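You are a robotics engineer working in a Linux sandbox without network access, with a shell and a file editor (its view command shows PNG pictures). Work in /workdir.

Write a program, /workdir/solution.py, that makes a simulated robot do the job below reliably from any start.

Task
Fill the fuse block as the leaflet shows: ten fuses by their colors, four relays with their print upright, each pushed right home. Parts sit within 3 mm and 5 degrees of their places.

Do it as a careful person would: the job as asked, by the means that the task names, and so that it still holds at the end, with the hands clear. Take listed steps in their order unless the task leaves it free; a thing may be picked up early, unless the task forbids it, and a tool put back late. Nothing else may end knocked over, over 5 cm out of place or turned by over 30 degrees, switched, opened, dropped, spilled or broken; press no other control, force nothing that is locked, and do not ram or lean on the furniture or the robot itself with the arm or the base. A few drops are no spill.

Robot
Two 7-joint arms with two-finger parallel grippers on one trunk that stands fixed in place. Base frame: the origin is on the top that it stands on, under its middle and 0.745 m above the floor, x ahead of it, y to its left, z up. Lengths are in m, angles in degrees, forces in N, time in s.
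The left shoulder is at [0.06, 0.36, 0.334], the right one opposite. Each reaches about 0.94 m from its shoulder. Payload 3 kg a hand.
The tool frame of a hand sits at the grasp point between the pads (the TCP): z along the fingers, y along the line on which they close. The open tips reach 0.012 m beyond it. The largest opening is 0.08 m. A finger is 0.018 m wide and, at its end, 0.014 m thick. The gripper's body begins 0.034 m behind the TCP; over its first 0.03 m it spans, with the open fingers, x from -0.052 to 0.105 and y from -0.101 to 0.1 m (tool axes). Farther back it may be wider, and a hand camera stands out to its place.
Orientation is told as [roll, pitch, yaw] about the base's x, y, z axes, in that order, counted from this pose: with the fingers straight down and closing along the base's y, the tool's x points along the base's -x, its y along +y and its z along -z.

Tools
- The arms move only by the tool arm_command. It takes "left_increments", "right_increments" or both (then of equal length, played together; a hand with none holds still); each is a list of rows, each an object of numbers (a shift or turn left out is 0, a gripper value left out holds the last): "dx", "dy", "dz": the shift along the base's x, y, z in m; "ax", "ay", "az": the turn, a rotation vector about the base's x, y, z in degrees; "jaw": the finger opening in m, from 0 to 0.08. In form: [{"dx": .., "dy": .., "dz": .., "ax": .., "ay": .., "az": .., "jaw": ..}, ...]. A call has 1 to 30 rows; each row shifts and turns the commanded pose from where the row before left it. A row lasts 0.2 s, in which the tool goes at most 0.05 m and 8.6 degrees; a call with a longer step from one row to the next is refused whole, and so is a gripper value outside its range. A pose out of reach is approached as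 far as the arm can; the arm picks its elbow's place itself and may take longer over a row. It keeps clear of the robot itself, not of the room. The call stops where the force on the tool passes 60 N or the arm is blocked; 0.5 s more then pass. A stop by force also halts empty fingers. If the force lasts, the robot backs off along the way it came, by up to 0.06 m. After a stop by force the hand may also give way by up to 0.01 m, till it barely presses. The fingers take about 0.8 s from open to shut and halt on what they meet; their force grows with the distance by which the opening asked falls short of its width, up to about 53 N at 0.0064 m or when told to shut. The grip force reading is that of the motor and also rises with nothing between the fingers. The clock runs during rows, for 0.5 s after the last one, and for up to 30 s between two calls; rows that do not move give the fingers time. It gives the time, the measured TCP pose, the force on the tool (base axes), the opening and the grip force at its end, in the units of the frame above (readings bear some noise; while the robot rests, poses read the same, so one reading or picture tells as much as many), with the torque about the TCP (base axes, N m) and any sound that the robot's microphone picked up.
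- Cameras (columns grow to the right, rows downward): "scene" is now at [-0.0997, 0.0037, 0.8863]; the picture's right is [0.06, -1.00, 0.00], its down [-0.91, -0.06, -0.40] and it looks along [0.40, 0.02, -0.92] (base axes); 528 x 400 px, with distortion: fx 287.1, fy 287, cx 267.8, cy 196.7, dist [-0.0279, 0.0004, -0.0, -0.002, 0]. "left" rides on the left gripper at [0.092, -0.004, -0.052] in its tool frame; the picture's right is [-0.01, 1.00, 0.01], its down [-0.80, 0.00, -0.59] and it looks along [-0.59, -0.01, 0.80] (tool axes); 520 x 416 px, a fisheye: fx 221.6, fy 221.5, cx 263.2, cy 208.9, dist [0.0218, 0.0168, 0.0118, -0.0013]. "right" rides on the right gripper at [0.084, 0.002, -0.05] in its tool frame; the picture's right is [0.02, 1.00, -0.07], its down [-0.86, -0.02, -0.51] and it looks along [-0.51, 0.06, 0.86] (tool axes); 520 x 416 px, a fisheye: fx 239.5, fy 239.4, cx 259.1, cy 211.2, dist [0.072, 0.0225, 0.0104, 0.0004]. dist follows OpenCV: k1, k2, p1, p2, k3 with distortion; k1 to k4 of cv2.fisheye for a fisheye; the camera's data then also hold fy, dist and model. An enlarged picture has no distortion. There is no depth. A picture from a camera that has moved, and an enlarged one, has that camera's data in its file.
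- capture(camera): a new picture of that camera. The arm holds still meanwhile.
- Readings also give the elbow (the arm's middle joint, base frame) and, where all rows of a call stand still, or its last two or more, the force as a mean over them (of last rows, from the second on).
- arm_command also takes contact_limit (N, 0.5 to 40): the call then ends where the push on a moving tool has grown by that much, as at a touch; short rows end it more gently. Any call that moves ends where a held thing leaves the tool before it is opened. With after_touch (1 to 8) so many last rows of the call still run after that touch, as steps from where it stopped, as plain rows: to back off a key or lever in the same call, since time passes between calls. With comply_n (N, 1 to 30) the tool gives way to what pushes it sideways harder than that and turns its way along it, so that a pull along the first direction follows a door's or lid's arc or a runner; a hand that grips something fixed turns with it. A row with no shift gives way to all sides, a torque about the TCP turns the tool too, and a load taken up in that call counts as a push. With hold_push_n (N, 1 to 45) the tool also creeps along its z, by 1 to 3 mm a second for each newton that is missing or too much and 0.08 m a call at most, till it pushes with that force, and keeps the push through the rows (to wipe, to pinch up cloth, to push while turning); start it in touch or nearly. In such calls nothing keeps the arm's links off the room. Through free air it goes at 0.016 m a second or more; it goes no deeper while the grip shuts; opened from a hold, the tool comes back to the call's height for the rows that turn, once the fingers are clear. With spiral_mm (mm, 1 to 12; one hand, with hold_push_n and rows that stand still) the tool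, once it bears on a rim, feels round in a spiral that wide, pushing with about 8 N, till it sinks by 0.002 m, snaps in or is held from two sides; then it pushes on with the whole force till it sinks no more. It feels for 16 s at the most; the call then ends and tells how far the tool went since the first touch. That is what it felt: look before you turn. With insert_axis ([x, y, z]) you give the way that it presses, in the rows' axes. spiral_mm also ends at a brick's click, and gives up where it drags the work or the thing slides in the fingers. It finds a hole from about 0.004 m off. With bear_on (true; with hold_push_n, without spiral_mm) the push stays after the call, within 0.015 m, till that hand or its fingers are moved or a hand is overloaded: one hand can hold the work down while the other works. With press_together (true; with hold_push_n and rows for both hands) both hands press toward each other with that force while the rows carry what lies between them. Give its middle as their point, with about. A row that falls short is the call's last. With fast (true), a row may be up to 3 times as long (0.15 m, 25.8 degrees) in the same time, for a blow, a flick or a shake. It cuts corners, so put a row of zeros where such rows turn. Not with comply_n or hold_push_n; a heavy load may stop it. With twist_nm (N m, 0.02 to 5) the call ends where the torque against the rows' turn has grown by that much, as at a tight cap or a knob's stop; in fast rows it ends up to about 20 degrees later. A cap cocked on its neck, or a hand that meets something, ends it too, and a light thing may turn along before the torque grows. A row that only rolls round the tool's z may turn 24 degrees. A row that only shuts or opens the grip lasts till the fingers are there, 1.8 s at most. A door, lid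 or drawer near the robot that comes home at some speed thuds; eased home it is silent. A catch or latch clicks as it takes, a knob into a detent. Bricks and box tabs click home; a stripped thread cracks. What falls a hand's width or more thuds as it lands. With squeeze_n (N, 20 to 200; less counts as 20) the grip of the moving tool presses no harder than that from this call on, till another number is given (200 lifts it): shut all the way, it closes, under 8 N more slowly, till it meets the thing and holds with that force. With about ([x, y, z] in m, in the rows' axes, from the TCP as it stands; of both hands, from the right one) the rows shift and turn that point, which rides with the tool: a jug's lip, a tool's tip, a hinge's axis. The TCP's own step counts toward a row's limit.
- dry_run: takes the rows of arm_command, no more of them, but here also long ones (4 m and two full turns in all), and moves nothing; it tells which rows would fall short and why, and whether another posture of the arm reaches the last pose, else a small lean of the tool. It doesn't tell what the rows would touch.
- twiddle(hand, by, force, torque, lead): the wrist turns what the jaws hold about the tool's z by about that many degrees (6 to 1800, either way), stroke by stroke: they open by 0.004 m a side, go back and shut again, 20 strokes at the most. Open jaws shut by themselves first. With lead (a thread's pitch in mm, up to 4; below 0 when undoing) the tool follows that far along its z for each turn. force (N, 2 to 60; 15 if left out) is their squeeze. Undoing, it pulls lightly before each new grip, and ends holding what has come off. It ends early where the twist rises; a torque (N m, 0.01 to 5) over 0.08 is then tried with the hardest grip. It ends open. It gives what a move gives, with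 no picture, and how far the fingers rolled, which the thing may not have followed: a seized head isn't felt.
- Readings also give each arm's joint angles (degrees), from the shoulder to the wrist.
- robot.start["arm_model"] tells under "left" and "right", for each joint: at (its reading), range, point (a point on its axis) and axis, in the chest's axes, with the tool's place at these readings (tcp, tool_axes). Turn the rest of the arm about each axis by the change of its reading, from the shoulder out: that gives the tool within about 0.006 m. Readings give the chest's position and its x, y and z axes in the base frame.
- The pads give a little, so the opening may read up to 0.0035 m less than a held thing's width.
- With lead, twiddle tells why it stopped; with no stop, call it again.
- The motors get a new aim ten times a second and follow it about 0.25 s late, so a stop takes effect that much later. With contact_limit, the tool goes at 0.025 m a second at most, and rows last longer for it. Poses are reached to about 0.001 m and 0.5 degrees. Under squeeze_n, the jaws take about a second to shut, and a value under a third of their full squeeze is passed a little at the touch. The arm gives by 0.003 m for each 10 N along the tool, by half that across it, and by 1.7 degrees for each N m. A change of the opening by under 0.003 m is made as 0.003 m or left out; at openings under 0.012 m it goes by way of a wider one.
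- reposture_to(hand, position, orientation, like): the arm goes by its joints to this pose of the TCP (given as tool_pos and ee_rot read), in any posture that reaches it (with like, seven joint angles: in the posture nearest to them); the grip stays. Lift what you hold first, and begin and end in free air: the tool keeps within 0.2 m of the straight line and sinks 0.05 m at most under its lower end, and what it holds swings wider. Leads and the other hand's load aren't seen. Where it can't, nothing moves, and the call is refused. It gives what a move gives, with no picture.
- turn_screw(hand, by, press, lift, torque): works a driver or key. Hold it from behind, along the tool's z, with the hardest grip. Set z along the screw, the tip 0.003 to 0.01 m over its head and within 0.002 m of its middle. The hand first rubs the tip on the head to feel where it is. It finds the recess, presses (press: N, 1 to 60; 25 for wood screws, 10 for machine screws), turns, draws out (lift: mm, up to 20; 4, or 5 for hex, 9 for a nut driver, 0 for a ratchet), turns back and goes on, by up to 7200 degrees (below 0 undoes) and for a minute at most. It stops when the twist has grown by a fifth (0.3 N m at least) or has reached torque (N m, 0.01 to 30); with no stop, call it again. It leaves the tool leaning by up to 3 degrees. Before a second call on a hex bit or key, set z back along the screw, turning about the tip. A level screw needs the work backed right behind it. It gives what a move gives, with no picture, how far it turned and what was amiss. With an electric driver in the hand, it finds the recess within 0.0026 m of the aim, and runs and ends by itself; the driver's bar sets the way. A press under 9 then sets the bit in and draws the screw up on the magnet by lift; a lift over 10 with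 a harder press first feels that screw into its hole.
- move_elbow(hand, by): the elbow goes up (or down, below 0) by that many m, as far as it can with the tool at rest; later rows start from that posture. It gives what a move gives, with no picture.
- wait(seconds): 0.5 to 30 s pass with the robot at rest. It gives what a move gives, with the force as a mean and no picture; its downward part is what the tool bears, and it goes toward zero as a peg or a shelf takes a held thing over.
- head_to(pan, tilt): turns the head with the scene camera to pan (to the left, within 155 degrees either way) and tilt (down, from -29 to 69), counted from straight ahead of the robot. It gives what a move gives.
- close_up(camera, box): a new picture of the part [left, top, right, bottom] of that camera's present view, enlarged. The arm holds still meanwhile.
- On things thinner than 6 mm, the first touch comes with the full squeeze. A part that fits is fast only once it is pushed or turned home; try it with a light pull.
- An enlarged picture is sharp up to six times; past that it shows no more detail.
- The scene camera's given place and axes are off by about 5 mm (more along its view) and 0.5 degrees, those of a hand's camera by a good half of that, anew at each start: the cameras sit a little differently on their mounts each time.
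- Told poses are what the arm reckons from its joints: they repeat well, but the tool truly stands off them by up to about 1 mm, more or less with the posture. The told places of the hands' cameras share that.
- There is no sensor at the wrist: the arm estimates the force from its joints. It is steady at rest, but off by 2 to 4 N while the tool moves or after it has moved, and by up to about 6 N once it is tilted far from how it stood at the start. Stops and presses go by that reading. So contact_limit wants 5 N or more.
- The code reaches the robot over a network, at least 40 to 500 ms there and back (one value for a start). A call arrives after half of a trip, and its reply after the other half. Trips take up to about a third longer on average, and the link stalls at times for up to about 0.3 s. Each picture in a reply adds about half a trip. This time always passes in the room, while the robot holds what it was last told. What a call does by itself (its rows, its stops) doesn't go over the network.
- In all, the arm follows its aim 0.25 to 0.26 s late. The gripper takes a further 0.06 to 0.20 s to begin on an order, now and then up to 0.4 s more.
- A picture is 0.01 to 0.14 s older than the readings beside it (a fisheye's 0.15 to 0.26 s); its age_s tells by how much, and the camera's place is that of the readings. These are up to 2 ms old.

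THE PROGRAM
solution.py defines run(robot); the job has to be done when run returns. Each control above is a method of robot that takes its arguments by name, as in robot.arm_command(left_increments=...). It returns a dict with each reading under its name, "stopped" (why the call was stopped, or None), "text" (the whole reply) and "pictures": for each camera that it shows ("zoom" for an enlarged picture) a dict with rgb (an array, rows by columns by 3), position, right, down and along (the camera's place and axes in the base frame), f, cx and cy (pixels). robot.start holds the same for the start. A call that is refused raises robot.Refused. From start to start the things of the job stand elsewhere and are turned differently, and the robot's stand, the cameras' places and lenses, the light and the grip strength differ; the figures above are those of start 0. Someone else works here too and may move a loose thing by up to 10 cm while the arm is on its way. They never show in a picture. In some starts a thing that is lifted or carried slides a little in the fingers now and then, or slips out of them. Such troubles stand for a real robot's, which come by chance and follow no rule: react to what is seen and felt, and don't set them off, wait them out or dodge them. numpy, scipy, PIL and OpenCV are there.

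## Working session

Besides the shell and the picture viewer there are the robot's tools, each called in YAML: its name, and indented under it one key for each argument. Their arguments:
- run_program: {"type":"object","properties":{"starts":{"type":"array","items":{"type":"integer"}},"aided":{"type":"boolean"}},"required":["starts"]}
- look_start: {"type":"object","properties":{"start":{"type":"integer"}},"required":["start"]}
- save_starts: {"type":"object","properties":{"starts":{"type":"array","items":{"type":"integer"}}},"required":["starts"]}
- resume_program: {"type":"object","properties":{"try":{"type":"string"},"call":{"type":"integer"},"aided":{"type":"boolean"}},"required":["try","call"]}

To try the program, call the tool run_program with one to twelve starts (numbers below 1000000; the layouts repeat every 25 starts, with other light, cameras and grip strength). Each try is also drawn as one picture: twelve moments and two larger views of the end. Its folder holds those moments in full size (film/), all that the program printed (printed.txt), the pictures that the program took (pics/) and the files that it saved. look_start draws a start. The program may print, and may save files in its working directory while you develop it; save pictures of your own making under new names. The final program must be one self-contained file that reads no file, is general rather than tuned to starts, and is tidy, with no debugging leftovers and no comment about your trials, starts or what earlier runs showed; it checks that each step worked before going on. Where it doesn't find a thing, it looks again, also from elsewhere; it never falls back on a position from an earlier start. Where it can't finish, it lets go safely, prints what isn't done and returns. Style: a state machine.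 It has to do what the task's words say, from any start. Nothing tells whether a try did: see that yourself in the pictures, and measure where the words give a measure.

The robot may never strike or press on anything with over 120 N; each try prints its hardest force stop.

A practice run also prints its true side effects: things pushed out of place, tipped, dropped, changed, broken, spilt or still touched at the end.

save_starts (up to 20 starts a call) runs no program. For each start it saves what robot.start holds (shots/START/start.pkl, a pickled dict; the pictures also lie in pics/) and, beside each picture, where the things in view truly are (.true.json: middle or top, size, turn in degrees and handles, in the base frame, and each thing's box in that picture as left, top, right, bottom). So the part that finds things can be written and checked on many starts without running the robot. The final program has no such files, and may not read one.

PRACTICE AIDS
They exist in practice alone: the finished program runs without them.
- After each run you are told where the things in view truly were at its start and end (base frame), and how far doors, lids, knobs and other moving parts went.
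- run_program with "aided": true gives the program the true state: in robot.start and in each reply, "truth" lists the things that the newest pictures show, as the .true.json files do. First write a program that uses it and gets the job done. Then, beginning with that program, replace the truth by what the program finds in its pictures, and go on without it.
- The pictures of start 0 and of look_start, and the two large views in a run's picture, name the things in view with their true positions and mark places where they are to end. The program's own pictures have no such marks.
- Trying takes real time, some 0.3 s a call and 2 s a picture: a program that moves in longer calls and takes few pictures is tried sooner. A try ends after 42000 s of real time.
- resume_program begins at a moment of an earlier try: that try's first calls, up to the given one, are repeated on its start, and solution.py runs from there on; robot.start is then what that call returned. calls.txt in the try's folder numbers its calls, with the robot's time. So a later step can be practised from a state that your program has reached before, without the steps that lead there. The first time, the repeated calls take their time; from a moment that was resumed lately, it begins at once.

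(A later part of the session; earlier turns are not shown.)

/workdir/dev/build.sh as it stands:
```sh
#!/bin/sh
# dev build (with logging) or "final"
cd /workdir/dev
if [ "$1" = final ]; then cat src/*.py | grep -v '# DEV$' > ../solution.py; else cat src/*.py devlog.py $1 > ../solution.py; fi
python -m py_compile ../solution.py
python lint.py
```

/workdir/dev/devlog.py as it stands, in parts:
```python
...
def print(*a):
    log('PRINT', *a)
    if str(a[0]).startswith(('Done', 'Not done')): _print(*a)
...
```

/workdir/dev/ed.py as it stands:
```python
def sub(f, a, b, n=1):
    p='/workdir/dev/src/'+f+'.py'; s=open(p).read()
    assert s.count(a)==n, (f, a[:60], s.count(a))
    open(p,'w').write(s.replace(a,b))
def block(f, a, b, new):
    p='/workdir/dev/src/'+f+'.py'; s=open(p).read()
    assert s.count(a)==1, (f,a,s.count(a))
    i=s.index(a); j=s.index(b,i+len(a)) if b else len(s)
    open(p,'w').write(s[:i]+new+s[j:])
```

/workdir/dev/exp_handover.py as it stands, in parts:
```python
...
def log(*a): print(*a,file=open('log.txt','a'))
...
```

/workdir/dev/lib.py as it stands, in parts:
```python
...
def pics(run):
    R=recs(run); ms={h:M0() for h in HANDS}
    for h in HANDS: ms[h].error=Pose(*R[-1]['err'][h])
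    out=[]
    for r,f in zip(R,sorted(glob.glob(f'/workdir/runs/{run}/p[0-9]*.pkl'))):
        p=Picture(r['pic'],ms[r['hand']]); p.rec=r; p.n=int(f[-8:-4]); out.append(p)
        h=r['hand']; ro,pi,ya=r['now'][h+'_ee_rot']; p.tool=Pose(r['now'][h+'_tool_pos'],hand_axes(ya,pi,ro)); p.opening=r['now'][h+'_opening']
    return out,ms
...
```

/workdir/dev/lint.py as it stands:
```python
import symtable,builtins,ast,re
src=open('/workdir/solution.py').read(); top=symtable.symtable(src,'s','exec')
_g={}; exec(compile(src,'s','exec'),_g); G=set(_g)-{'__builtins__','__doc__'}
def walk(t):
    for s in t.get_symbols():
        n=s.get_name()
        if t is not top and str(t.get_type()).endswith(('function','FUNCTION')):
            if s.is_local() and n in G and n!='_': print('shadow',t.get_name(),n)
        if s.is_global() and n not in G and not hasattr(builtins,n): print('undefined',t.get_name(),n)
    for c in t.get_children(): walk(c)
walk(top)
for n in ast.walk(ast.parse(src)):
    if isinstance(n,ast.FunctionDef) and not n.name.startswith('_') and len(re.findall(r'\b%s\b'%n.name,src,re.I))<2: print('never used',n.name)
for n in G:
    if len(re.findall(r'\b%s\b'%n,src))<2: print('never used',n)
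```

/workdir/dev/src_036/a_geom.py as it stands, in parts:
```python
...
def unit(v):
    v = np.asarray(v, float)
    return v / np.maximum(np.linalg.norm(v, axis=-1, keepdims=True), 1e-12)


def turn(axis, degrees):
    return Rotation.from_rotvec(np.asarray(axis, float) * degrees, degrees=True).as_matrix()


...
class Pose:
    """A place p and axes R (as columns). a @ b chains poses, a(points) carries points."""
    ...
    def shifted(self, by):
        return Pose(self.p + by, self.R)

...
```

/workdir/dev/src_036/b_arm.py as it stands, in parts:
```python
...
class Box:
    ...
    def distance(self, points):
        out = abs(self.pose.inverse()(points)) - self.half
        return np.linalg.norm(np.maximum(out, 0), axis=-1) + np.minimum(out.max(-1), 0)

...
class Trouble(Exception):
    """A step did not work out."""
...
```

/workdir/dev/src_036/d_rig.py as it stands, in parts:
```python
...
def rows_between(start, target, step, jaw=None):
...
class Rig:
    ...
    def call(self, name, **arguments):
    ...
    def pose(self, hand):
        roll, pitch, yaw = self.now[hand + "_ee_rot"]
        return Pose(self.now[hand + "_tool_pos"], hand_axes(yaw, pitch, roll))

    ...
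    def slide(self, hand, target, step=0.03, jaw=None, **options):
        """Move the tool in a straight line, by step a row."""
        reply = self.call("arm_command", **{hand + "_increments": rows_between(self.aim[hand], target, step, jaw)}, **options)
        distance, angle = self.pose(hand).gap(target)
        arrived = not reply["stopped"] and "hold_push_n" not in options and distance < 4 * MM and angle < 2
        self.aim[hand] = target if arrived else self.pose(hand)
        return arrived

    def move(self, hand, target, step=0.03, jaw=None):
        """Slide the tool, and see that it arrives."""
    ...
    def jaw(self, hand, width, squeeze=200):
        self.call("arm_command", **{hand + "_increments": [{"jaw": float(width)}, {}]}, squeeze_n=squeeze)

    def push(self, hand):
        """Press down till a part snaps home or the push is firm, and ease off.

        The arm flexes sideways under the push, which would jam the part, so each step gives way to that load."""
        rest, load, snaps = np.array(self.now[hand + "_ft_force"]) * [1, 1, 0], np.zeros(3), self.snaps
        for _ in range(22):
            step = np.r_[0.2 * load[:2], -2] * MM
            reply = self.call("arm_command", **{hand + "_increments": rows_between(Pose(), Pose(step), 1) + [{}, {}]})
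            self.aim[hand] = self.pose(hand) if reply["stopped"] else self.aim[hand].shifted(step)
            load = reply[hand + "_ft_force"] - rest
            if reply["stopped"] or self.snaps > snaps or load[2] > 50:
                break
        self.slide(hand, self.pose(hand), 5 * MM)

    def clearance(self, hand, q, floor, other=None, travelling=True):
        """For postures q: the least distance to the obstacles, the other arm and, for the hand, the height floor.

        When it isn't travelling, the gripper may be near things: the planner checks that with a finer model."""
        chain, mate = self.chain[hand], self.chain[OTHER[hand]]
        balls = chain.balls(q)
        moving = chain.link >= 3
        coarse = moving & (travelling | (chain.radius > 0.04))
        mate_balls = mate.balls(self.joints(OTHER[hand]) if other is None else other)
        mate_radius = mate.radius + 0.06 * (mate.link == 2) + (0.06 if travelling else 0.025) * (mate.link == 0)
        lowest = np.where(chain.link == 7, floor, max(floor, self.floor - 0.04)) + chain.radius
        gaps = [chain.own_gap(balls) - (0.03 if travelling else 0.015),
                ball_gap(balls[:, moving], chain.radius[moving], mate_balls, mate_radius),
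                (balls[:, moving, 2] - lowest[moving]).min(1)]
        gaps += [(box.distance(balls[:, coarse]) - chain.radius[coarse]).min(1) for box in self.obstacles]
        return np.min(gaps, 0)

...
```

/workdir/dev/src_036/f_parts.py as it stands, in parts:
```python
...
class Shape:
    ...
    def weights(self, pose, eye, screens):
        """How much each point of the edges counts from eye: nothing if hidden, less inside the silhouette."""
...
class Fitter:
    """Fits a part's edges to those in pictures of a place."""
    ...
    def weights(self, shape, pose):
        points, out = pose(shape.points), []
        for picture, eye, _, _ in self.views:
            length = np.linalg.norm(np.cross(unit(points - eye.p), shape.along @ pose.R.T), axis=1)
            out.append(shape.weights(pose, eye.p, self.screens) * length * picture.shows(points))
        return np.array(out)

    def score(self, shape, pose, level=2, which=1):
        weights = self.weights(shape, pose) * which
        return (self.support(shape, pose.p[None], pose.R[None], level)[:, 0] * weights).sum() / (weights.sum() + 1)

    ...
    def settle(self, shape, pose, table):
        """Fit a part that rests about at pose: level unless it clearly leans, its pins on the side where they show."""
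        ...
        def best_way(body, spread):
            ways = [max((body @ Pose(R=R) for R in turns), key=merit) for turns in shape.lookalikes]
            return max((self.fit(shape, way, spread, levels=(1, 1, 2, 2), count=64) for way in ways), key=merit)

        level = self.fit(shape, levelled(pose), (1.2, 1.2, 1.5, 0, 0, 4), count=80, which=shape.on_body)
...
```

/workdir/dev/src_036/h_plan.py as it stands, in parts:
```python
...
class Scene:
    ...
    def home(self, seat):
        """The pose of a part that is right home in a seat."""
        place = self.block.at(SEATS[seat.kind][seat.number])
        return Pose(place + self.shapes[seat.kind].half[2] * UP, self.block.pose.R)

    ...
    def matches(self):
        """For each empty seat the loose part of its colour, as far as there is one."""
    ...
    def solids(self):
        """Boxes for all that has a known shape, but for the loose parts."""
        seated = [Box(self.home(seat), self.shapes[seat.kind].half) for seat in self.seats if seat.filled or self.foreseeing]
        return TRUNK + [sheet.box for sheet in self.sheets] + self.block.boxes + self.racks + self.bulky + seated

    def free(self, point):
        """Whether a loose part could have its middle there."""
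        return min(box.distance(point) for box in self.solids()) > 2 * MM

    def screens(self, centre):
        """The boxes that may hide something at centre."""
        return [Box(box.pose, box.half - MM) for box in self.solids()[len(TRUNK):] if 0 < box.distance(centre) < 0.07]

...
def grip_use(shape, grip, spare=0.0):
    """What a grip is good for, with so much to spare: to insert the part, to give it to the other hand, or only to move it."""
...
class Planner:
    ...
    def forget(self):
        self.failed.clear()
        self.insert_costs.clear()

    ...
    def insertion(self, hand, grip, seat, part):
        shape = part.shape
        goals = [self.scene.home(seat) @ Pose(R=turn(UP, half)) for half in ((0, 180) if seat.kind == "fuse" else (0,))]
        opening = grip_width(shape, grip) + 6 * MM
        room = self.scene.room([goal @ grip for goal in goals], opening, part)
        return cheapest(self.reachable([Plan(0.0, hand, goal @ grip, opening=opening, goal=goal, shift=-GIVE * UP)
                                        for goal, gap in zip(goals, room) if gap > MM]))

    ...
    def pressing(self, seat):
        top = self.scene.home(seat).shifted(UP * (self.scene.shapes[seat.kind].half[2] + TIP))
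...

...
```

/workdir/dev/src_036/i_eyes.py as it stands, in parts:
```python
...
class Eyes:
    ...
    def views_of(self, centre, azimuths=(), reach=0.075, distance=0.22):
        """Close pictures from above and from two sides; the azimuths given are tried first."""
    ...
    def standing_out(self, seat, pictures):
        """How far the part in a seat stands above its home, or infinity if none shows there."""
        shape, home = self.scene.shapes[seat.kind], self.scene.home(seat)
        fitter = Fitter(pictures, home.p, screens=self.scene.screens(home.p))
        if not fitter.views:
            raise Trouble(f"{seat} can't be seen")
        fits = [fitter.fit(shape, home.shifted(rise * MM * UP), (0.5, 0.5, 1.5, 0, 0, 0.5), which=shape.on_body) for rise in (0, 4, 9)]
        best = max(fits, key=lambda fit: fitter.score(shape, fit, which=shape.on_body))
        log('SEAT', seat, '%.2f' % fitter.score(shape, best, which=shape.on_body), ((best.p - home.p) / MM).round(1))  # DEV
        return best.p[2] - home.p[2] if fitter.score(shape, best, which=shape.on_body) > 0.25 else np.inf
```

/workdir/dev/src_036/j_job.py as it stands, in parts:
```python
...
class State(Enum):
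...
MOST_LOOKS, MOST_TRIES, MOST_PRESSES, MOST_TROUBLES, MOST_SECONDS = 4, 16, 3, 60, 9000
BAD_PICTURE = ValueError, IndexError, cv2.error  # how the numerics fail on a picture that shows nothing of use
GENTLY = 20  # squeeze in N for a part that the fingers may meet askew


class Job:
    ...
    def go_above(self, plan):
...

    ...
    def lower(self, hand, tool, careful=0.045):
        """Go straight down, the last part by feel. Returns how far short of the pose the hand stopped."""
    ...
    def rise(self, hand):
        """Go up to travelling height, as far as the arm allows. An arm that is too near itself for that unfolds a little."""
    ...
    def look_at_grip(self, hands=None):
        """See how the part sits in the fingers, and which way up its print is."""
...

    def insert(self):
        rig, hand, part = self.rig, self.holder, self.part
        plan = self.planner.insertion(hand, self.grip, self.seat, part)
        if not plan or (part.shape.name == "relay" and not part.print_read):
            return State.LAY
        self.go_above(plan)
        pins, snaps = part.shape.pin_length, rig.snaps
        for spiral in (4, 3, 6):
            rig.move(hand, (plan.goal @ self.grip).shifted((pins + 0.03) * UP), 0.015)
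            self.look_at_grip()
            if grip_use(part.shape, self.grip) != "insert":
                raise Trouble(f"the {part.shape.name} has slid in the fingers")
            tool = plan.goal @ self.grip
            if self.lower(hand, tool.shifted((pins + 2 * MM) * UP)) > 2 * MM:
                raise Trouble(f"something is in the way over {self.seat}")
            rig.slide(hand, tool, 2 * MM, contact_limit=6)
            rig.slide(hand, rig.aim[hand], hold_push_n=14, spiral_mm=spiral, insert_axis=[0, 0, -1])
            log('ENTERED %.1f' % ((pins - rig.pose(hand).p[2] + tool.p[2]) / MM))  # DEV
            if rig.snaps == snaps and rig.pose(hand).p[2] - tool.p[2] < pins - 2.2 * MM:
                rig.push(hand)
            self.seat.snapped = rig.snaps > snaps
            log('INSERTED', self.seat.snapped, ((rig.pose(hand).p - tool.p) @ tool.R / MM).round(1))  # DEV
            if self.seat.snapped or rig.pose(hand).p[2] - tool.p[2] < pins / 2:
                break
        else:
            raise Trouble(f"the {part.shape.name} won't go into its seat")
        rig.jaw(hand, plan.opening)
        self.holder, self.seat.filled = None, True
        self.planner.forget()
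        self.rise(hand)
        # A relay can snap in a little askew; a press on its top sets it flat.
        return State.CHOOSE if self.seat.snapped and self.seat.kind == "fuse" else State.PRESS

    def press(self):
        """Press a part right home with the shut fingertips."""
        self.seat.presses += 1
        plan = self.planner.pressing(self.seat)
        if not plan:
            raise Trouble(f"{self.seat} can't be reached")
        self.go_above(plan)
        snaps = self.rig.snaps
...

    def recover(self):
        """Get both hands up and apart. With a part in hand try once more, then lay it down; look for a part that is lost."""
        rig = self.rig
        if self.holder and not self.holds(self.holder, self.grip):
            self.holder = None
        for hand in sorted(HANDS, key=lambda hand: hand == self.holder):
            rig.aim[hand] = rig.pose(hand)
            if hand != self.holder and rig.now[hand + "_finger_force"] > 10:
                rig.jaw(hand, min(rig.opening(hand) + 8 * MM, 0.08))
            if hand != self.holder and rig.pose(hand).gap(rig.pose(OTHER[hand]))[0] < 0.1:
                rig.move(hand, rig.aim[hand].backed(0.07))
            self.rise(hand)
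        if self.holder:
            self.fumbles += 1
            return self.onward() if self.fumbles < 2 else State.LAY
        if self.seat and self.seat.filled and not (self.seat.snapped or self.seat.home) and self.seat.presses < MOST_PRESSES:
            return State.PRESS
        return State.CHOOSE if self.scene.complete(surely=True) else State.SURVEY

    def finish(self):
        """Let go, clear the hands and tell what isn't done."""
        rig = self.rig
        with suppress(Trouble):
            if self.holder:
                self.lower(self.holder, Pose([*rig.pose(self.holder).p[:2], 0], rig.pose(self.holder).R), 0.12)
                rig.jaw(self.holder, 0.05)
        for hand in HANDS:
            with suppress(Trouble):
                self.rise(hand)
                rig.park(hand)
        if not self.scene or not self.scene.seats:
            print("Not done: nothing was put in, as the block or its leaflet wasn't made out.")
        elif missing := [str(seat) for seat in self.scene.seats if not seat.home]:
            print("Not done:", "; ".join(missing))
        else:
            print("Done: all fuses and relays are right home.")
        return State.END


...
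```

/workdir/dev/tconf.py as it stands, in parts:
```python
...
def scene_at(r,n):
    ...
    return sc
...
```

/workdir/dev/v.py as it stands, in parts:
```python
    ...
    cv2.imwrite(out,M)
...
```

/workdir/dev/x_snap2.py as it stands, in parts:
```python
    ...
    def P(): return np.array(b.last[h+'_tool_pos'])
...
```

```bash
cd /workdir/dev; cat lib.py | head -40; sed -n '/^class Seat/,/^class Part/p' src/*.py | head -30; nproc; cat > tpins.py <<'E'
"""standing fuses in studies: how well do pins show above them?"""
from tconf import *
from multiprocessing import Pool
def one(d):
    r=d.split('/')[-1]; P={p.n:p for p in pics(r)[0]}; ns=[]; out=[]
    first=int(sorted(glob.glob(d+'/s[0-9]*.pkl'))[0][-8:-4])
    for l in open(d+'/log.txt'):
        m=re.match(r'\s+#(\d+) close_up',l)
        if m: ns.append(int(m[1]))
        if l.startswith('STUDY fuse'):
            pos,z=[np.array(x.split(),float) for x in re.findall(r'\[(.*?)\]',l)]; score=float(l.split('score ')[1].split()[0]); k=int(l.split()[-1])
            if abs(z[2])<0.8 or score<0.45: continue
            sc=scene_at(r,max(first,ns[-1])); sh=sc.shapes['fuse']
            f=Fitter([P[n] for n in ns[-k:]],pos,screens=sc.screens(pos))
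            g=max((Pose(pos,turn(UP,a)) for a in range(0,180,3)),key=lambda p:f.score(sh,p,1,sh.on_body))
            g=f.fit(sh,g,(.5,.5,.5,2,2,2),levels=(1,1,2,2),which=sh.on_body)
            fl=f.fit(sh,g@Pose(R=turn(EX,180)),(.7,.7,.7,0,0,1),levels=(1,1,2,2),count=64)
            mer=lambda p:(f.score(sh,p)-.2)*f.weights(sh,p).sum()
            out.append((f.score(sh,fl,which=~sh.on_body),mer(fl)/mer(g),z[2],(f.weights(sh,g)*~sh.on_body).sum(),r,ns[-1]))
    return out
ds=sorted(sum((glob.glob(f'/workdir/runs/{a}*') for a in sys.argv[1:]),[]))
res=sum(Pool(4).map(one,ds),[])
a=np.array([r[:2] for r in res]); print(len(a),np.percentile(a,[0,25,50,75,90,100],axis=0).round(2).T)
for r in sorted(res,reverse=True)[:8]+sorted(res,key=lambda r:-r[1])[:6]: print('pins %.2f ratio %.2f z %.1f wdown %.1f'%r[:4],*r[4:])
E
time python tpins.py 031 032 033 034 035
```

```text
from v import *
import time,sys
for _f in sorted(glob.glob('/workdir/dev/src/*.py')): exec(compile(open(_f).read(),_f,'exec'))
np.set_printoptions(precision=4,suppress=True,linewidth=200)
class M0:
    def __init__(s): s.error=Pose()
def pics(run):
    R=recs(run); ms={h:M0() for h in HANDS}
    for h in HANDS: ms[h].error=Pose(*R[-1]['err'][h])
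    out=[]
    for r,f in zip(R,sorted(glob.glob(f'/workdir/runs/{run}/p[0-9]*.pkl'))):
        p=Picture(r['pic'],ms[r['hand']]); p.rec=r; p.n=int(f[-8:-4]); out.append(p)
        h=r['hand']; ro,pi,ya=r['now'][h+'_ee_rot']; p.tool=Pose(r['now'][h+'_tool_pos'],hand_axes(ya,pi,ro)); p.opening=r['now'][h+'_opening']
    return out,ms
def data(r):
    P,ms=pics(r); w=pickle.load(open(f'/workdir/runs/{r}/world.pkl','rb'))
    c=w.get('recal')
    if c:
        for h in HANDS: ms[h].error=Pose(*c[3][h])
    else: c=w['block']
    w['blk']=Block(Pose(c[0],c[1]),c[2]); w['P']={p.n:p for p in P}
    w['shs']=[Sheet(Pose(p,R),size,sc) for p,R,size,sc in w['sheets']]
    for h in HANDS:
        o=[]
        for n,sl,px in w.get('seen',[]):
            p=w['P'][n]
            if p.rec['hand']==h: c=p.sample(w['blk'].at(plane(Pose(),span(0.108,0.0005),span(0.008,0.0005)-0.025))).reshape(-1,3); c=c[c.max(1)<245].mean(0); o.append(c/c.mean())
        ms[h].white=np.mean(o,0) if o else np.ones(3)
    return w
RUNS=['012_start%d'%s for s in (0,1,2,3,5,6,7,8,9,10,11)]+['013_start%d'%s for s in (29,12,13,14,15,16,17,18,19,20,21,22)]
COL=['yellow']*3+['green']*2+['orange']*2+['red']+['blue']*2+['brown','white','white','blue']
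def draw(p,shape,pose,size=200,reach=0.033,screens=()):
    uv=p.pixels(pose.p); r=np.linalg.norm(p.pixels(pose.p+reach*p.pose.R[:,0])-uv); k=size/(2*r)
    im=cv2.warpAffine(p.rgb,np.array([[k,0,size/2-k*uv[0]],[0,k,size/2-k*uv[1]]]),(size,size))
    for u,wt in zip(p.pixels(pose(shape.points)),shape.weights(pose,p.pose.p,screens)):
        if wt>0: cv2.circle(im,tuple(int(round(v)) for v in (u-uv)*k+size/2),1,(0,255,255),-1)
    return im
def text(im,s,y=12):
    im=np.ascontiguousarray(im); cv2.putText(im,s,(2,y),0,0.4,(0,0,0),3); cv2.putText(im,s,(2,y),0,0.4,(255,255,255),1); return im
class Seat:
    kind: str
    number: int
    colour: np.ndarray
    step: int = 0
    filled: bool = False
    snapped: bool = False
    home: bool = False
    tries: int = 0
    layings: int = 0
    presses: int = 0

    def __str__(self):
        return f"{self.kind} {self.number + 1} from the left"


def chroma(rgb):
    """Colours as points in a plane: grey at the origin, the hue as the direction."""
    r, g, b = np.moveaxis(np.asarray(rgb, float), -1, 0)
    return np.stack([r - (g + b) / 2, 0.866 * (g - b)], -1) / (np.max(rgb, -1, keepdims=True) + 15)


def colour_gap(a, b):
    a, b = (v / max(np.linalg.norm(v), 0.25) for v in (a, b))
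    return float(((a - b) ** 2).sum())


def on_white(image):
    """A picture of paper, scaled so that the paper is white."""
    return image * 240 / np.percentile(image.reshape(-1, 3), 80, axis=0)
2
167 [[-0.09 -0.03 -0.    0.03  0.06  0.54]
 [ 0.85  0.92  0.93  0.94  0.96  1.4 ]]
pins 0.54 ratio 1.15 z -1.0 wdown 4.7 033_start147 782
pins 0.15 ratio 1.40 z -0.9 wdown 0.0 033_start111 386
pins 0.12 ratio 0.98 z 1.0 wdown 0.0 031_start101 515
pins 0.11 ratio 1.05 z 1.0 wdown 0.0 031_start101 887
pins 0.11 ratio 0.98 z 1.0 wdown 0.0 031_start101 753
pins 0.11 ratio 0.97 z 1.0 wdown 0.0 031_start101 986
pins 0.11 ratio 0.97 z 1.0 wdown 0.0 032_start114 126
pins 0.10 ratio 0.96 z 1.0 wdown 0.0 031_start101 100
pins 0.15 ratio 1.40 z -0.9 wdown 0.0 033_start111 386
pins 0.04 ratio 1.31 z -0.9 wdown 0.0 033_start111 556
pins 0.04 ratio 1.24 z 0.9 wdown 0.0 034_start206 1093
pins 0.02 ratio 1.21 z 0.9 wdown 5.5 033_start127 300
pins 0.54 ratio 1.15 z -1.0 wdown 4.7 033_start147 782
pins 0.00 ratio 1.11 z -1.0 wdown 0.0 033_start111 293
real	0m10.310s
user	0m16.207s
sys	0m2.933s
```

```bash
cd /workdir/dev; grep -n "def laying" -A48 src/h_plan.py; grep -n "def insertion" -A22 src/h_plan.py; cat ../runs/03[1-5]*/log.txt | grep "^SEAT " | python -c "
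import sys,re,numpy as np
for kind in ('fuse','relay'): pass
L=[l for l in sys.stdin]
for kind in ('fuse','relay'):
    a=np.array([[float(l.split('left')[1].split()[0])]+[float(x) for x in re.findall(r'\[(.*)\]',l)[0].split()] for l in L if kind in l])
    print(kind,len(a)); print(np.percentile(a,[0,1,5,50,95,99,100],axis=0).round(2).T)
"; for d in ../runs/03[1-5]*; do echo -n "$(grep -c 'heard.*\(snap\|click\)' $d/log.txt) "; done
```

```text
325:    def laying(self, hand, grip, part, seat):
326-        """Where and how to lay the held part down so that it can best be taken again."""
327-        spots = self.scene.spots
328-        room = np.min([box.distance(spots) for box in self.scene.obstacles(part)], 0)
329-        to_sheets = np.min([sheet.box.distance(spots) for sheet in self.scene.sheets], 0)
330-        costs = (np.linalg.norm(spots - self.rig.pose(hand).p, axis=1) + 1.5 * np.linalg.norm(spots - self.scene.meeting, axis=1)
331-                 + 15 * np.clip(0.065 - room, 0, 1) + 8 * np.clip(0.13 - to_sheets, 0, 1) + np.where(room > 0.035, 0, np.inf))
332-        held, resting = ways_down(part.shape, grip)
333-        opening = grip_width(part.shape, grip) + 10 * MM
334-        fingers = np.vstack([box.corners() for box in hand_boxes(opening)])
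335-        lowest = min(part.shape.lowest(Pose(R=held)), (Pose(R=held) @ grip)(fingers)[:, 2].min() - MM)
336-        best = Plan(np.inf)
337-        for looked in range(20):
338-            if best.cost < 3 + 0.5 * looked or not np.isfinite(costs).any():
339-                break
340-            cost, spot = costs.min(), np.r_[spots[costs.argmin()][:2], self.scene.block.table]
341-            costs[np.linalg.norm(spots - spot, axis=1) < 0.06] = np.inf
342-            plans = [Plan(cost, hand, Pose(spot - lowest * UP, yaw @ held) @ grip, opening=opening,
343-                          goal=Pose(spot - part.shape.lowest(Pose(R=resting)) * UP, yaw @ resting))
344-                     for yaw in turn(UP, np.arange(0, 360, 30)[:, None])]
345-            clear = self.scene.room([plan.tool for plan in plans], opening, part) > 4 * MM
346-            for plan in self.reachable(list(itertools.compress(plans, clear)), 12):
347-                if plan.cost < best.cost:
348-                    with self.scene.filled_up():
349-                        plan.cost += min(self.pick(part, plan.goal, seat).cost, 20)
350-                    best = cheapest([best, plan])
351-        return best
352-
353-    def fitting_tools(self, part, opening, place, low, high):
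354-        """Tool poses place(*values) that have room, for values within bounds. In a tight place the search closes in on them."""
355-        random = self.rig.random
356-        tried = random.uniform(low, high, (2500, len(low)))
357-        for _ in range(5):
358-            tools = [place(*values) for values in tried]
359-            room = self.scene.room(tools, opening, part)
360-            if (room > 0.5 * MM).sum() >= 150:
361-                break
362-            best = tried[np.argsort(-np.minimum(room, MM))[:250]]
363-            tried = np.clip(random.normal(np.tile(best, (10, 1)), 3), low, high)
364-        return list(itertools.compress(tools, room > 0.5 * MM))[:150]
365-
366-    def holds_for_drag(self, part):
367-        """The ways to get hold of a part just to draw it along: pinched at any angle, under both fingertips or under one."""
368-        shape, pose = part.shape, part.pose
369-        rise = abs(pose.R[2]).round() @ shape.half
370-        top = pose.p + UP * rise
371-        middle = top - pose.R[:, 2] * [1, 1, 0] * shape.pin_length / 2
372-        width = 2 * np.hypot(shape.half[1], shape.half[2] + shape.pin_length / 2) + 5 * MM
373-
256:    def insertion(self, hand, grip, seat, part):
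257-        shape = part.shape
258-        goals = [self.scene.home(seat) @ Pose(R=turn(UP, half)) for half in ((0, 180) if seat.kind == "fuse" else (0,))]
259-        opening = grip_width(shape, grip) + 6 * MM
260-        room = self.scene.room([goal @ grip for goal in goals], opening, part)
261-        return cheapest(self.reachable([Plan(0.0, hand, goal @ grip, opening=opening, goal=goal, shift=-GIVE * UP)
262-                                        for goal, gap in zip(goals, room) if gap > MM]))
263-
264-    def meeting(self, giver, shape, grip):
265-        """Plans for the giving and the taking hand to meet in a V."""
266-        rig, taker = self.rig, OTHER[giver]
267-        lean = 45 + np.degrees(np.arcsin(np.clip(grip.R[2, 2], -1, 1))) / 2
268-        best = (np.inf,)
269-        for shift in sorted(grid((0, 0.06), (0, -0.05, 0.05, -0.1, 0.1), (0, 0.07)), key=np.linalg.norm):
270-            detour = 20 * np.linalg.norm(shift)
271-            if best[0] < detour + 3:
272-                break
273-            taking = Pose(self.scene.meeting + shift, hand_axes(-90 * SIDE[taker], -lean))
274-            giving = taking @ taking_grip(shape, grip).inverse() @ grip
275-            cost, posture = rig.postures(giver, [[giving, giving.backed(0.09)]])[0]
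276-            if posture is not None:
277-                more, other = rig.postures(taker, [[taking.backed(0.09), taking.backed(0.04)]], posture)[0]
278-                if cost + more + detour < best[0]:
fuse 330
[[ 0.41  0.47  0.51  0.62  0.7   0.72  0.76]
 [-1.1  -0.97 -0.6   0.15  0.8   1.17  1.6 ]
 [-1.3  -0.97 -0.6   0.    0.6   0.77  1.  ]
 [-1.5  -1.4  -0.9   0.2   1.6   2.31  3.1 ]]
relay 132
[[ 0.41  0.45  0.52  0.64  0.76  0.79  0.84]
 [-1.3  -0.57 -0.3   0.2   0.7   1.21  1.3 ]
 [-0.6  -0.6  -0.44  0.1   0.6   0.7   0.7 ]
 [-1.6  -1.5  -1.2  -0.2   0.9   1.34  3.1 ]]
14 14 14 14 14 14 14 14 14 14 14 14 14 14 14 14 14 14 14 14 14 14 14 14 14 14 14 14 14 14 
```

```bash
cd /workdir/dev; diff -rq src src_036; cat ../runs/03[1-5]*/log.txt | grep "^INSERTED\|^ENTERED" | python -c "
import sys,re,numpy as np
R=[]
for l in sys.stdin:
    if l.startswith('ENT'): e=float(l.split()[1])
    else:
        v=[float(x) for x in re.findall(r'\[(.*)\]',l)[0].split()]; R.append(('True' in l,e,np.hypot(*v[:2]),v[2]))
R=np.array(R); print(np.percentile(R[R[:,0]>0,1:],[0,1,5,50,95,99,100],axis=0).round(1).T); print(R[R[:,0]==0].round(1))
"; grep -n "def ways_down" -A22 src/h_plan.py; grep -B12 -A16 "INSERTED False \[-5" ../runs/035_start231/log.txt | cut -c1-125
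```

```text
[[ 2.3  3.9  5.1  8.2 13.4 14.1 19.3]
 [ 0.1  0.1  0.3  1.   2.2  2.7  3.6]
 [-2.2 -1.8 -1.2  0.1  1.8  3.   7.5]]
[[ 0.   5.1  2.2 -1.7]
 [ 0.   4.3  1.7 -3.3]
 [ 0.   6.5  2.4 -2.2]
 [ 0.   5.8  1.7 -1.9]
 [ 0.   5.9  2.1 -1.5]
 [ 0.   7.5  4.   6.4]
 [ 0.   1.9  0.9 -9.3]
 [ 0.   4.3  5.  -7. ]]
193:def ways_down(shape, grip):
194-    """For laying a held part down: its axes as it is let go, and as it then comes to rest."""
195-    ways = []
196-    for pitch in range(-25, 45, 5):
197-        held = hand_axes(0, pitch) @ grip.R.T
198-        plumb = held[:, 0 if shape.name == "fuse" else (abs(held[2]) - [0, 0, held[2, 2] < 0]).argmax()]
199-        fall = Rotation.align_vectors(UP, plumb * np.sign(plumb[2] + 1e-9))[0]
200-        ways.append((fall.magnitude() + abs(pitch) / 1000, held, fall.as_matrix() @ held))
201-    tilt, held, resting = min(ways, key=lambda way: way[0])
202-    return (resting if tilt < 0.12 else held), resting
203-
204-
205-# ---------------------------------------------------------------- planning
206-
207-@dataclass
208-class Plan:
209-    """A hand's job at the table: the tool's pose, the posture above it, and what else that job needs."""
210-    cost: float
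211-    hand: str = None
212-    tool: Pose = None
213-    posture: np.ndarray = None
214-    opening: float = 0.0
215-    grip: Pose = None
   #567 933.0 arm_c r [0.2677, 0.0217, 0.0583] [0.2, -2.3, 97.5] 0.0277 [2.3, -1.8, 11.2] [58, 16, 3, 149, 3, 12, -39]  the r
ENTERED 4.3
   #568 934.2 arm_c r [0.2677, 0.0218, 0.0583] [0.1, -2.4, 96.8] 0.0277 [0.5, -2.5, 16.8] [58, 16, 2, 149, 3, 12, -38]  
   #569 935.7 arm_c r [0.2677, 0.022, 0.0582] [0.2, -2.1, 96.9] 0.0277 [-1.3, -4.0, 20.8] [58, 16, 2, 149, 3, 12, -38]  
   #570 937.0 arm_c r [0.2677, 0.022, 0.0582] [0.1, -2.1, 97.0] 0.0277 [-2.2, -4.0, 25.5] [59, 16, 2, 149, 2, 12, -38]  
   #571 938.2 arm_c r [0.2676, 0.0222, 0.0582] [0.0, -2.1, 97.1] 0.0277 [3.2, -2.3, 25.9] [59, 16, 2, 149, 2, 12, -38]  
   #572 939.5 arm_c r [0.2673, 0.0226, 0.0583] [0.0, -2.1, 97.1] 0.0277 [-2.1, -2.7, 32.2] [59, 16, 2, 149, 2, 12, -38]  
   #573 940.7 arm_c r [0.2671, 0.0236, 0.0584] [0.1, -2.2, 97.1] 0.0277 [-0.7, -5.3, 41.6] [59, 16, 2, 149, 3, 12, -38]  
   #574 942.0 arm_c r [0.267, 0.024, 0.0584] [-0.1, -2.5, 97.2] 0.0277 [1.3, 2.2, 39.2] [58, 16, 2, 149, 3, 12, -38]  
   #575 943.3 arm_c r [0.267, 0.0249, 0.0579] [0.0, -2.4, 97.2] 0.0277 [0.6, 0.3, 44.1] [59, 16, 2, 149, 3, 12, -38]  
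   #576 944.5 arm_c r [0.2665, 0.0272, 0.0575] [0.0, -2.5, 97.2] 0.0277 [-1.2, 2.0, 50.5] [58, 16, 2, 149, 3, 12, -38]  
   #577 946.0 arm_c r [0.2662, 0.0276, 0.0574] [0.4, -2.5, 96.8] 0.0277 [1.2, -0.7, 8.7] [58, 16, 3, 148, 3, 12, -38]  
INSERTED False [-5.   0.5 -7. ]
   #578 947.2 arm_c r [0.2651, 0.0225, 0.0895] [1.3, -2.3, 97.6] 0.0277 [0.0, 2.0, 1.6] [56, 10, 5, 150, 4, 18, -40]  
   #579 close_up right [171, 213, 359, 389] wall 913 cpu 83
  GRIP 0.52 [ 3.4  0.1 -1.9] [0.1 1.3 0.4] 
  GRIP 0.71 [ 6.1 -0.4 -4. ] [-0.6 24.1  0.1] 
  GRIP 0.72 [ 5.5 -0.5 -3.5] [-0.7 26.5  1. ] *
PRINT INSERT: the fuse has slid in the fingers
TROUBLE INSERT the fuse has slid in the fingers
== RECOVER fuse 2 from the left
   #580 948.8 arm_c l [0.3003, 0.6199, 0.36] [0.0, 0.2, 0.0] 0.0079 [-1.1, 0.3, -0.9] [-38, -36, -8, 148, -5, 67, -42]  
   #581 950.1 arm_c r [0.2653, 0.0224, 0.126] [1.3, -2.3, 97.6] 0.0277 [-0.4, 0.3, -0.2] [56, 4, 5, 150, 5, 24, -40]  
== LAY fuse 2 from the left
   #582 953.1 repos r [0.2436, -0.0502, 0.1972] [18.1, 15.9, 46.9] 0.0277 [-1.4, 2.6, -0.7] [50, -11, 1, 152, 23, 55, -9] dq 
   #583 954.7 repos r [0.1574, -0.106, 0.1267] [-0.4, 39.9, -0.3] 0.0277 [-2.1, 2.6, 2.3] [49, -6, 3, 162, 37, 57, 22] dq 0 
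   #584 dry every row is in reach
   #585 955.9 arm_c r [0.1158, -0.0788, 0.1267] [-0.3, 39.8, -0.1] 0.0277 [-2.5, 2.2, 0.7] [54, -6, 8, 162, 45, 54, 25]  
   #586 957.6 arm_c r [0.1166, -0.0785, 0.042] [-0.2, 39.8, -0.1] 0.0277 [-1.7, 2.0, 2.2] [54, 13, 10, 158, 54, 42, 13]  
```

```bash
cd /workdir/dev; python - <<'E'
from ed import *
sub('f_parts','''            return max((self.fit(shape, way, spread, levels=(1, 1, 2, 2), count=64) for way in ways), key=merit)
''','''            fit = max((self.fit(shape, way, spread, levels=(1, 1, 2, 2), count=64) for way in ways), key=merit)
            # Only the pins may decide their side, so the last choice is among turns of one and the same body.
            return max((fit @ Pose(R=R) for turns in shape.lookalikes for R in turns), key=merit)
''')
block('d_rig','    def push(self, hand):','    def clearance(','''    def nudge(self, hand, step):
        """Shift the aim by a small step, whether or not the tool can follow, and let the arm settle."""
        reply = self.call("arm_command", **{hand + "_increments": rows_between(Pose(), Pose(step), 1) + [{}, {}]})
        self.aim[hand] = self.pose(hand) if reply["stopped"] else self.aim[hand].shifted(step)

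    def push(self, hand, force):
        """Press down till a part snaps home or the push has reached force, and ease off.

        The arm flexes sideways under the push, which would jam the part, so each step gives way to that load."""
        rest, load, snaps = np.array(self.now[hand + "_ft_force"]) * [1, 1, 0], np.zeros(3), self.snaps
        for _ in range(round(0.45 * force)):
            self.nudge(hand, np.r_[0.2 * load[:2], -2] * MM)
            load = self.now[hand + "_ft_force"] - rest
            if self.now["stopped"] or self.snaps > snaps or load[2] > force:
                break
        self.slide(hand, self.pose(hand), 5 * MM)

    def has_play(self, hand):
        """Whether the tool follows a small move to either side, as it can't while it holds a part whose pins are in."""
        across, places = self.pose(hand).R[:, 1], []
        for step in (3, -6, 3):
            self.nudge(hand, step * MM * across)
            places.append(self.pose(hand).p @ across)
        log('PLAY %.1f' % ((places[0] - places[1]) / MM))  # DEV
        return places[0] - places[1] > 3.5 * MM

''')
sub('j_job','''GENTLY = 20  # squeeze in N for a part that the fingers may meet askew
''','''GENTLY = 20  # squeeze in N for a part that the fingers may meet askew
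LIGHT_PUSH, FIRM_PUSH = 20, 50  # N
''')
block('j_job','    def insert(self):','    def recover(self):','''    def insert(self):
        """Feel the pins into their slots, and push the part in till it stands firm.

        When a stiff part snaps, the flexed arm springs after it. The soft fingertips cushion that blow, but a grip
        doesn't; so the firm push is left to them."""
        rig, hand, part, seat = self.rig, self.holder, self.part, self.seat
        plan = self.planner.insertion(hand, self.grip, seat, part)
        if not plan or (part.shape.name == "relay" and not part.print_read):
            return State.LAY
        self.go_above(plan)
        pins, snaps = part.shape.pin_length, rig.snaps
        for spiral in (4, 3, 6):
            rig.move(hand, (plan.goal @ self.grip).shifted((pins + 0.03) * UP), 0.015)
            self.look_at_grip()
            if grip_use(part.shape, self.grip) != "insert":
                raise Trouble(f"the {part.shape.name} has slid in the fingers")
            tool = plan.goal @ self.grip
            if self.lower(hand, tool.shifted((pins + 2 * MM) * UP)) > 2 * MM:
                raise Trouble(f"something is in the way over {seat}")
            rig.slide(hand, tool, 2 * MM, contact_limit=6)
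            rig.slide(hand, rig.aim[hand], hold_push_n=14, spiral_mm=spiral, insert_axis=[0, 0, -1])
            log('ENTERED %.1f' % ((pins - rig.pose(hand).p[2] + tool.p[2]) / MM))  # DEV
            if rig.snaps > snaps or rig.pose(hand).p[2] - tool.p[2] < pins - 2.2 * MM:
                break
        else:
            raise Trouble(f"the {part.shape.name} won't go into its seat")
        if rig.snaps == snaps:
            rig.push(hand, LIGHT_PUSH)
        log('INSERTED', rig.snaps > snaps, ((rig.pose(hand).p - tool.p) @ tool.R / MM).round(1))  # DEV
        if rig.snaps == snaps and rig.has_play(hand):
            print(f"INSERT: the pins aren't in their slots, so the {part.shape.name} is laid down and taken anew")
            self.rise(hand)
            self.look_at_grip()
            return State.LAY
        rig.jaw(hand, plan.opening)
        self.holder, seat.filled, seat.snapped, seat.presses = None, True, rig.snaps > snaps, 0
        self.planner.forget()
        self.rise(hand)
        # A relay can snap in a little askew; a press on its top sets it flat.
        return State.CHOOSE if seat.snapped and seat.kind == "fuse" else State.PRESS

    def press(self):
        """Feel with the shut fingertips that the part stands in its seat, and press it right home."""
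        rig, seat = self.rig, self.seat
        seat.presses += 1
        plan = self.planner.pressing(seat)
        if not plan:
            raise Trouble(f"{seat} can't be reached")
        self.go_above(plan)
        snaps, beyond = rig.snaps, 7 * MM
        height = self.lower(plan.hand, plan.tool.shifted(-beyond * UP)) - beyond
        log('TOP %.1f' % (height / MM))  # DEV
        seat.filled = seat.snapped or -beyond / 2 < height < self.scene.shapes[seat.kind].pin_length - 2 * MM
        if seat.filled:
            rig.push(plan.hand, FIRM_PUSH)
        seat.snapped |= rig.snaps > snaps
        self.rise(plan.hand)
        self.planner.forget()
        if not seat.filled:
            raise Trouble(f"{seat} doesn't stand in its seat")
        return State.CHOOSE if seat.snapped else State.INSPECT

    def inspect(self):
        """Look whether each part that was put in is there and right home. One that stays jammed is to be taken anew."""
        scene, proud = self.scene, []
        for side in (-1, 1):
            seats = [seat for seat in scene.seats if seat.filled and SEATS[seat.kind][seat.number][0] * side > 0]
            pictures = self.eyes.views_of(scene.block.at([0.056 * side, 0.028, 0.03]), reach=0.09) if seats else []
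            for seat in seats:
                height, may_press = self.eyes.standing_out(seat, pictures), seat.presses < MOST_PRESSES
                seat.home = height < 2.5 * MM
                seat.filled = height < scene.shapes[seat.kind].pin_length - 1.5 * MM and (seat.home or seat.snapped or may_press)
                if not seat.filled:
                    raise Trouble(f"{seat} isn't in its seat")
                if may_press and not (seat.home and seat.snapped):
                    proud.append(seat)
        if proud:
            self.seat = proud[0]
            return State.PRESS
        return State.CHOOSE if any(seat.tries < MOST_TRIES for seat in scene.matches()) else State.FINISH

''')
sub('i_eyes','''        return best.p[2] - home.p[2] if fitter.score(shape, best, which=shape.on_body) > 0.25 else np.inf''','''        shows = fitter.score(shape, best, which=shape.on_body) > (0.25 if seat.snapped else 0.42)
        return best.p[2] - home.p[2] if shows else np.inf''')
E
./build.sh | grep -v "undefined top"; cat ed.py; grep -n "def clearance" -B6 src/d_rig.py; grep -n "def recover" -B4 src/j_job.py; grep -n "def forget" -A5 src/h_plan.py; grep -n "push\|heard" sim.py
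```

```text
def sub(f, a, b, n=1):
    p='/workdir/dev/src/'+f+'.py'; s=open(p).read()
    assert s.count(a)==n, (f, a[:60], s.count(a))
    open(p,'w').write(s.replace(a,b))
def block(f, a, b, new):
    p='/workdir/dev/src/'+f+'.py'; s=open(p).read()
    assert s.count(a)==1, (f,a,s.count(a))
    i=s.index(a); j=s.index(b,i+len(a)) if b else len(s)
    open(p,'w').write(s[:i]+new+s[j:])
131-        for step in (3, -6, 3):
132-            self.nudge(hand, step * MM * across)
133-            places.append(self.pose(hand).p @ across)
134-        log('PLAY %.1f' % ((places[0] - places[1]) / MM))  # DEV
135-        return places[0] - places[1] > 3.5 * MM
136-
137:    def clearance(self, hand, q, floor, other=None, travelling=True):
399-            self.seat = proud[0]
400-            return State.PRESS
401-        return State.CHOOSE if any(seat.tries < MOST_TRIES for seat in scene.matches()) else State.FINISH
402-
403:    def recover(self):
237:    def forget(self):
238-        self.failed.clear()
239-        self.insert_costs.clear()
240-
241-    def reachable(self, plans, most=10):
242-        """Of the cheapest plans for each hand, those that its arm can do, with their postures."""
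29:        return s.reply('heard: snap' if 'spiral_mm' in k else '')
```

```bash
cd /workdir/dev; python - <<'E'
from ed import *
sub('j_job','for seat in self.scene.seats if not seat.home]','for seat in self.scene.seats if not (seat.filled and seat.home)]')
E
cat > tside.py <<'E'
"""re-settle all logged studies from perturbed starts; report changed pin sides"""
from tconf import *
from multiprocessing import Pool
def one(d):
    r=d.split('/')[-1]; P={p.n:p for p in pics(r)[0]}; ns=[]; out=[]; rnd=np.random.default_rng(1)
    first=int(sorted(glob.glob(d+'/s[0-9]*.pkl'))[0][-8:-4])
    for l in open(d+'/log.txt'):
        m=re.match(r'\s+#(\d+) close_up',l)
        if m: ns.append(int(m[1]))
        if l.startswith('STUDY'):
            kind=l.split()[1]; pos,z=[np.array(x.split(),float) for x in re.findall(r'\[(.*?)\]',l)]; score=float(l.split('score ')[1].split()[0]); k=int(l.split()[-1])
            if score<0.47: continue
            sc=scene_at(r,max(first,ns[-1])); sh=sc.shapes[kind]; z=unit(z)
            f=Fitter([P[n] for n in ns[-k:]],pos,screens=sc.screens(pos))
            R0=Rotation.align_vectors(z,UP)[0].as_matrix()
            g=max((Pose(pos,R0@turn(UP,a)) for a in range(0,180,3)),key=lambda p:f.score(sh,p,1,sh.on_body))
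            fit=f.settle(sh,Pose(g.p+rnd.normal(0,.001,3),turn(UP,rnd.normal(0,3))@g.R),sc.block.table)
            mer=lambda p:(f.score(sh,p)-.2)*f.weights(sh,p).sum()
            other=max(mer(fit@Pose(R=R)) for t in sh.lookalikes for R in t if R[2,2]<.5)
            out.append((kind,fit.R[:,2]@z,z[2],fit.R[2,2],other/mer(fit),f.score(sh,fit,which=~sh.on_body),r,ns[-1]))
    return out
ds=sorted(sum((glob.glob(f'/workdir/runs/{a}*') for a in sys.argv[1:]),[]))
res=sum(Pool(2).map(one,ds),[]); print(len(res))
for r in res:
    if r[1]<.7 or (r[0]=='fuse' and (r[3]<-.7 or r[4]>.98)): print('%s agree %.1f logged z %.1f now %.1f rival %.2f pins %.2f'%r[:6],*r[6:])
a=np.array([r[4:6] for r in res if r[0]=='fuse' and abs(r[3])<.7]); print('lying',len(a),np.percentile(a,[0,1,5,50,95,99,100],axis=0).round(2).T)
E
time OMP_NUM_THREADS=1 python tside.py 031 032 033 034 035
```

```text
914
fuse agree -1.0 logged z -1.0 now 1.0 rival 0.95 pins 0.00 031_start101 360
fuse agree -1.0 logged z -0.9 now 1.0 rival 1.00 pins 0.00 033_start111 199
fuse agree 1.0 logged z -1.0 now -1.0 rival 0.88 pins 0.40 033_start111 293
fuse agree -1.0 logged z -0.9 now 1.0 rival 0.96 pins 0.00 033_start111 386
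fuse agree -1.0 logged z -0.9 now 0.9 rival 1.02 pins 0.00 033_start111 556
fuse agree 1.0 logged z -1.0 now -1.0 rival 0.85 pins 0.56 033_start147 782
relay agree -1.0 logged z -1.0 now 1.0 rival 0.92 pins 0.00 034_start217 271
lying 465 [[0.62 0.63 0.66 0.71 0.76 0.79 0.83]
 [0.34 0.39 0.43 0.55 0.63 0.65 0.67]]
real	2m47.443s
user	5m5.821s
sys	0m4.309s
```

```bash
cd /workdir/dev; grep -B8 -A1 "#293 close_up" ../runs/033_start111/log.txt | grep "close_up\|STUDY"; grep -B8 -A1 "#782 close_up" ../runs/033_start147/log.txt | grep "close_up\|STUDY"; python - <<'E'
from lib import *
from PIL import Image
ims=[]
for r,n in (('033_start111',293),('033_start147',782)):
    P=[p for p in pics(r)[0] if p.n<=n][-3:]
    ims.append(np.hstack([cv2.resize(p.rgb,(440,440)) for p in P]))
Image.fromarray(np.vstack(ims)).save('t.png')
E
```

```text
   #293 close_up right [210, 146, 324, 260] wall 615 cpu 112
STUDY fuse [ 0.3618 -0.0774 -0.0239] [-0.17  0.21 -0.96] score 0.80 hue 19 sat 0.17 False 1
   #778 close_up right [192, 119, 352, 279] wall 1666 cpu 301
   #780 close_up right [191, 118, 351, 278] wall 1668 cpu 301
   #782 close_up right [192, 119, 352, 278] wall 1671 cpu 301
STUDY fuse [ 0.1817 -0.0967  0.0022] [ 0.  0. -1.] score 0.69 hue 46 sat 0.63 False 3
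```

View /workdir/dev/t.png

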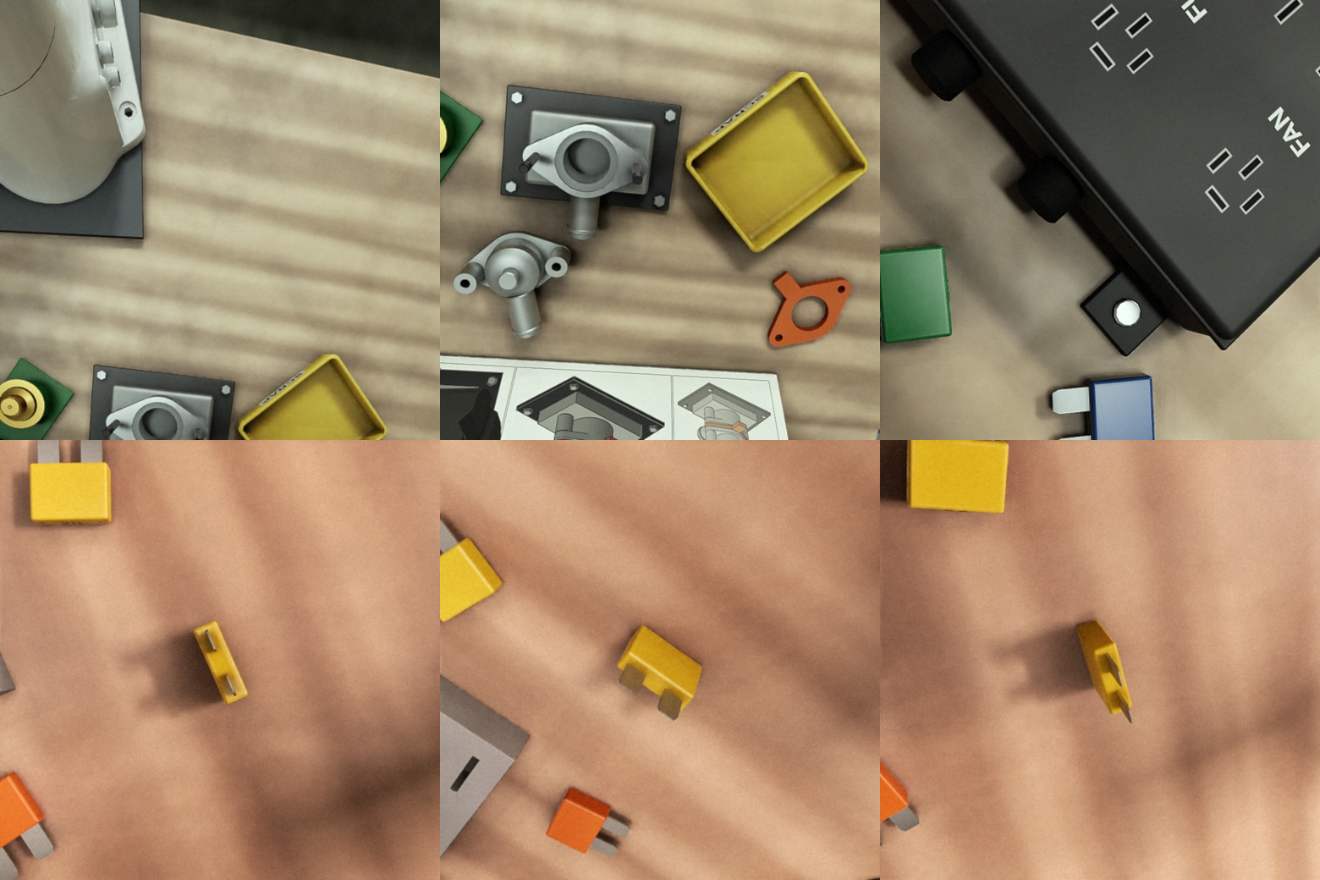

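```bash
cd /workdir/dev; python - <<'E'
from ed import *
sub('h_plan','        return min(box.distance(point) for box in self.solids()) > 2 * MM','        return point[2] > self.block.table and min(box.distance(point) for box in self.solids()) > 2 * MM')
E
cat > x_fault.py <<'E'

# ---- fault injection (dev only)
_done = set()
_pick, _insert = Job.pick, Job.insert
def _bad_pick(self):
    s = _pick(self)
    if s is State.INSERT and self.part.shape.name == 'fuse' and 'flip' not in _done:
        _done.add('flip'); log('FAULT flip')
        self.grip = Pose(R=turn(EY, 180)) @ self.grip
        if grip_use(self.part.shape, self.grip) == 'give': return State.HAND_OVER
        self.grip = Pose(R=turn(EY, 180)) @ self.grip; _done.discard('flip')
    return s
_grips = grips
def grips(shape, pose):
    for c, g in _grips(shape, pose):
        if 'flip' in _done or shape.name != 'fuse' or pose.R[2, 2] < .9 or grip_use(shape, Pose(R=turn(EY, 180)) @ g, 3 * MM) == 'give':
            yield c, g
def _bad_insert(self):
    key = (self.seat.kind, self.seat.number)
    if key not in (('relay', 1), ('fuse', 7), ('fuse', 3)) or key in _done: return _insert(self)
    rig, hand, part, seat = self.rig, self.holder, self.part, self.seat
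    plan = self.planner.insertion(hand, self.grip, seat, part)
    if not plan: return _insert(self)
    _done.add(key); log('FAULT release', key)
    self.go_above(plan); self.look_at_grip()
    off = Pose([4 * MM, 0, part.shape.pin_length + 2 * MM], turn(EY, -8 if seat.kind == 'fuse' else 0))
    self.lower(hand, plan.goal @ off @ self.grip)
    rig.jaw(hand, plan.opening)
    self.holder, seat.filled, seat.snapped, seat.presses = None, True, False, 0
    self.planner.forget(); self.rise(hand)
    return State.PRESS
Job.pick, Job.insert = _bad_pick, _bad_insert
E
./build.sh x_fault.py | grep -v "undefined top"
```

```text
(no output)
```

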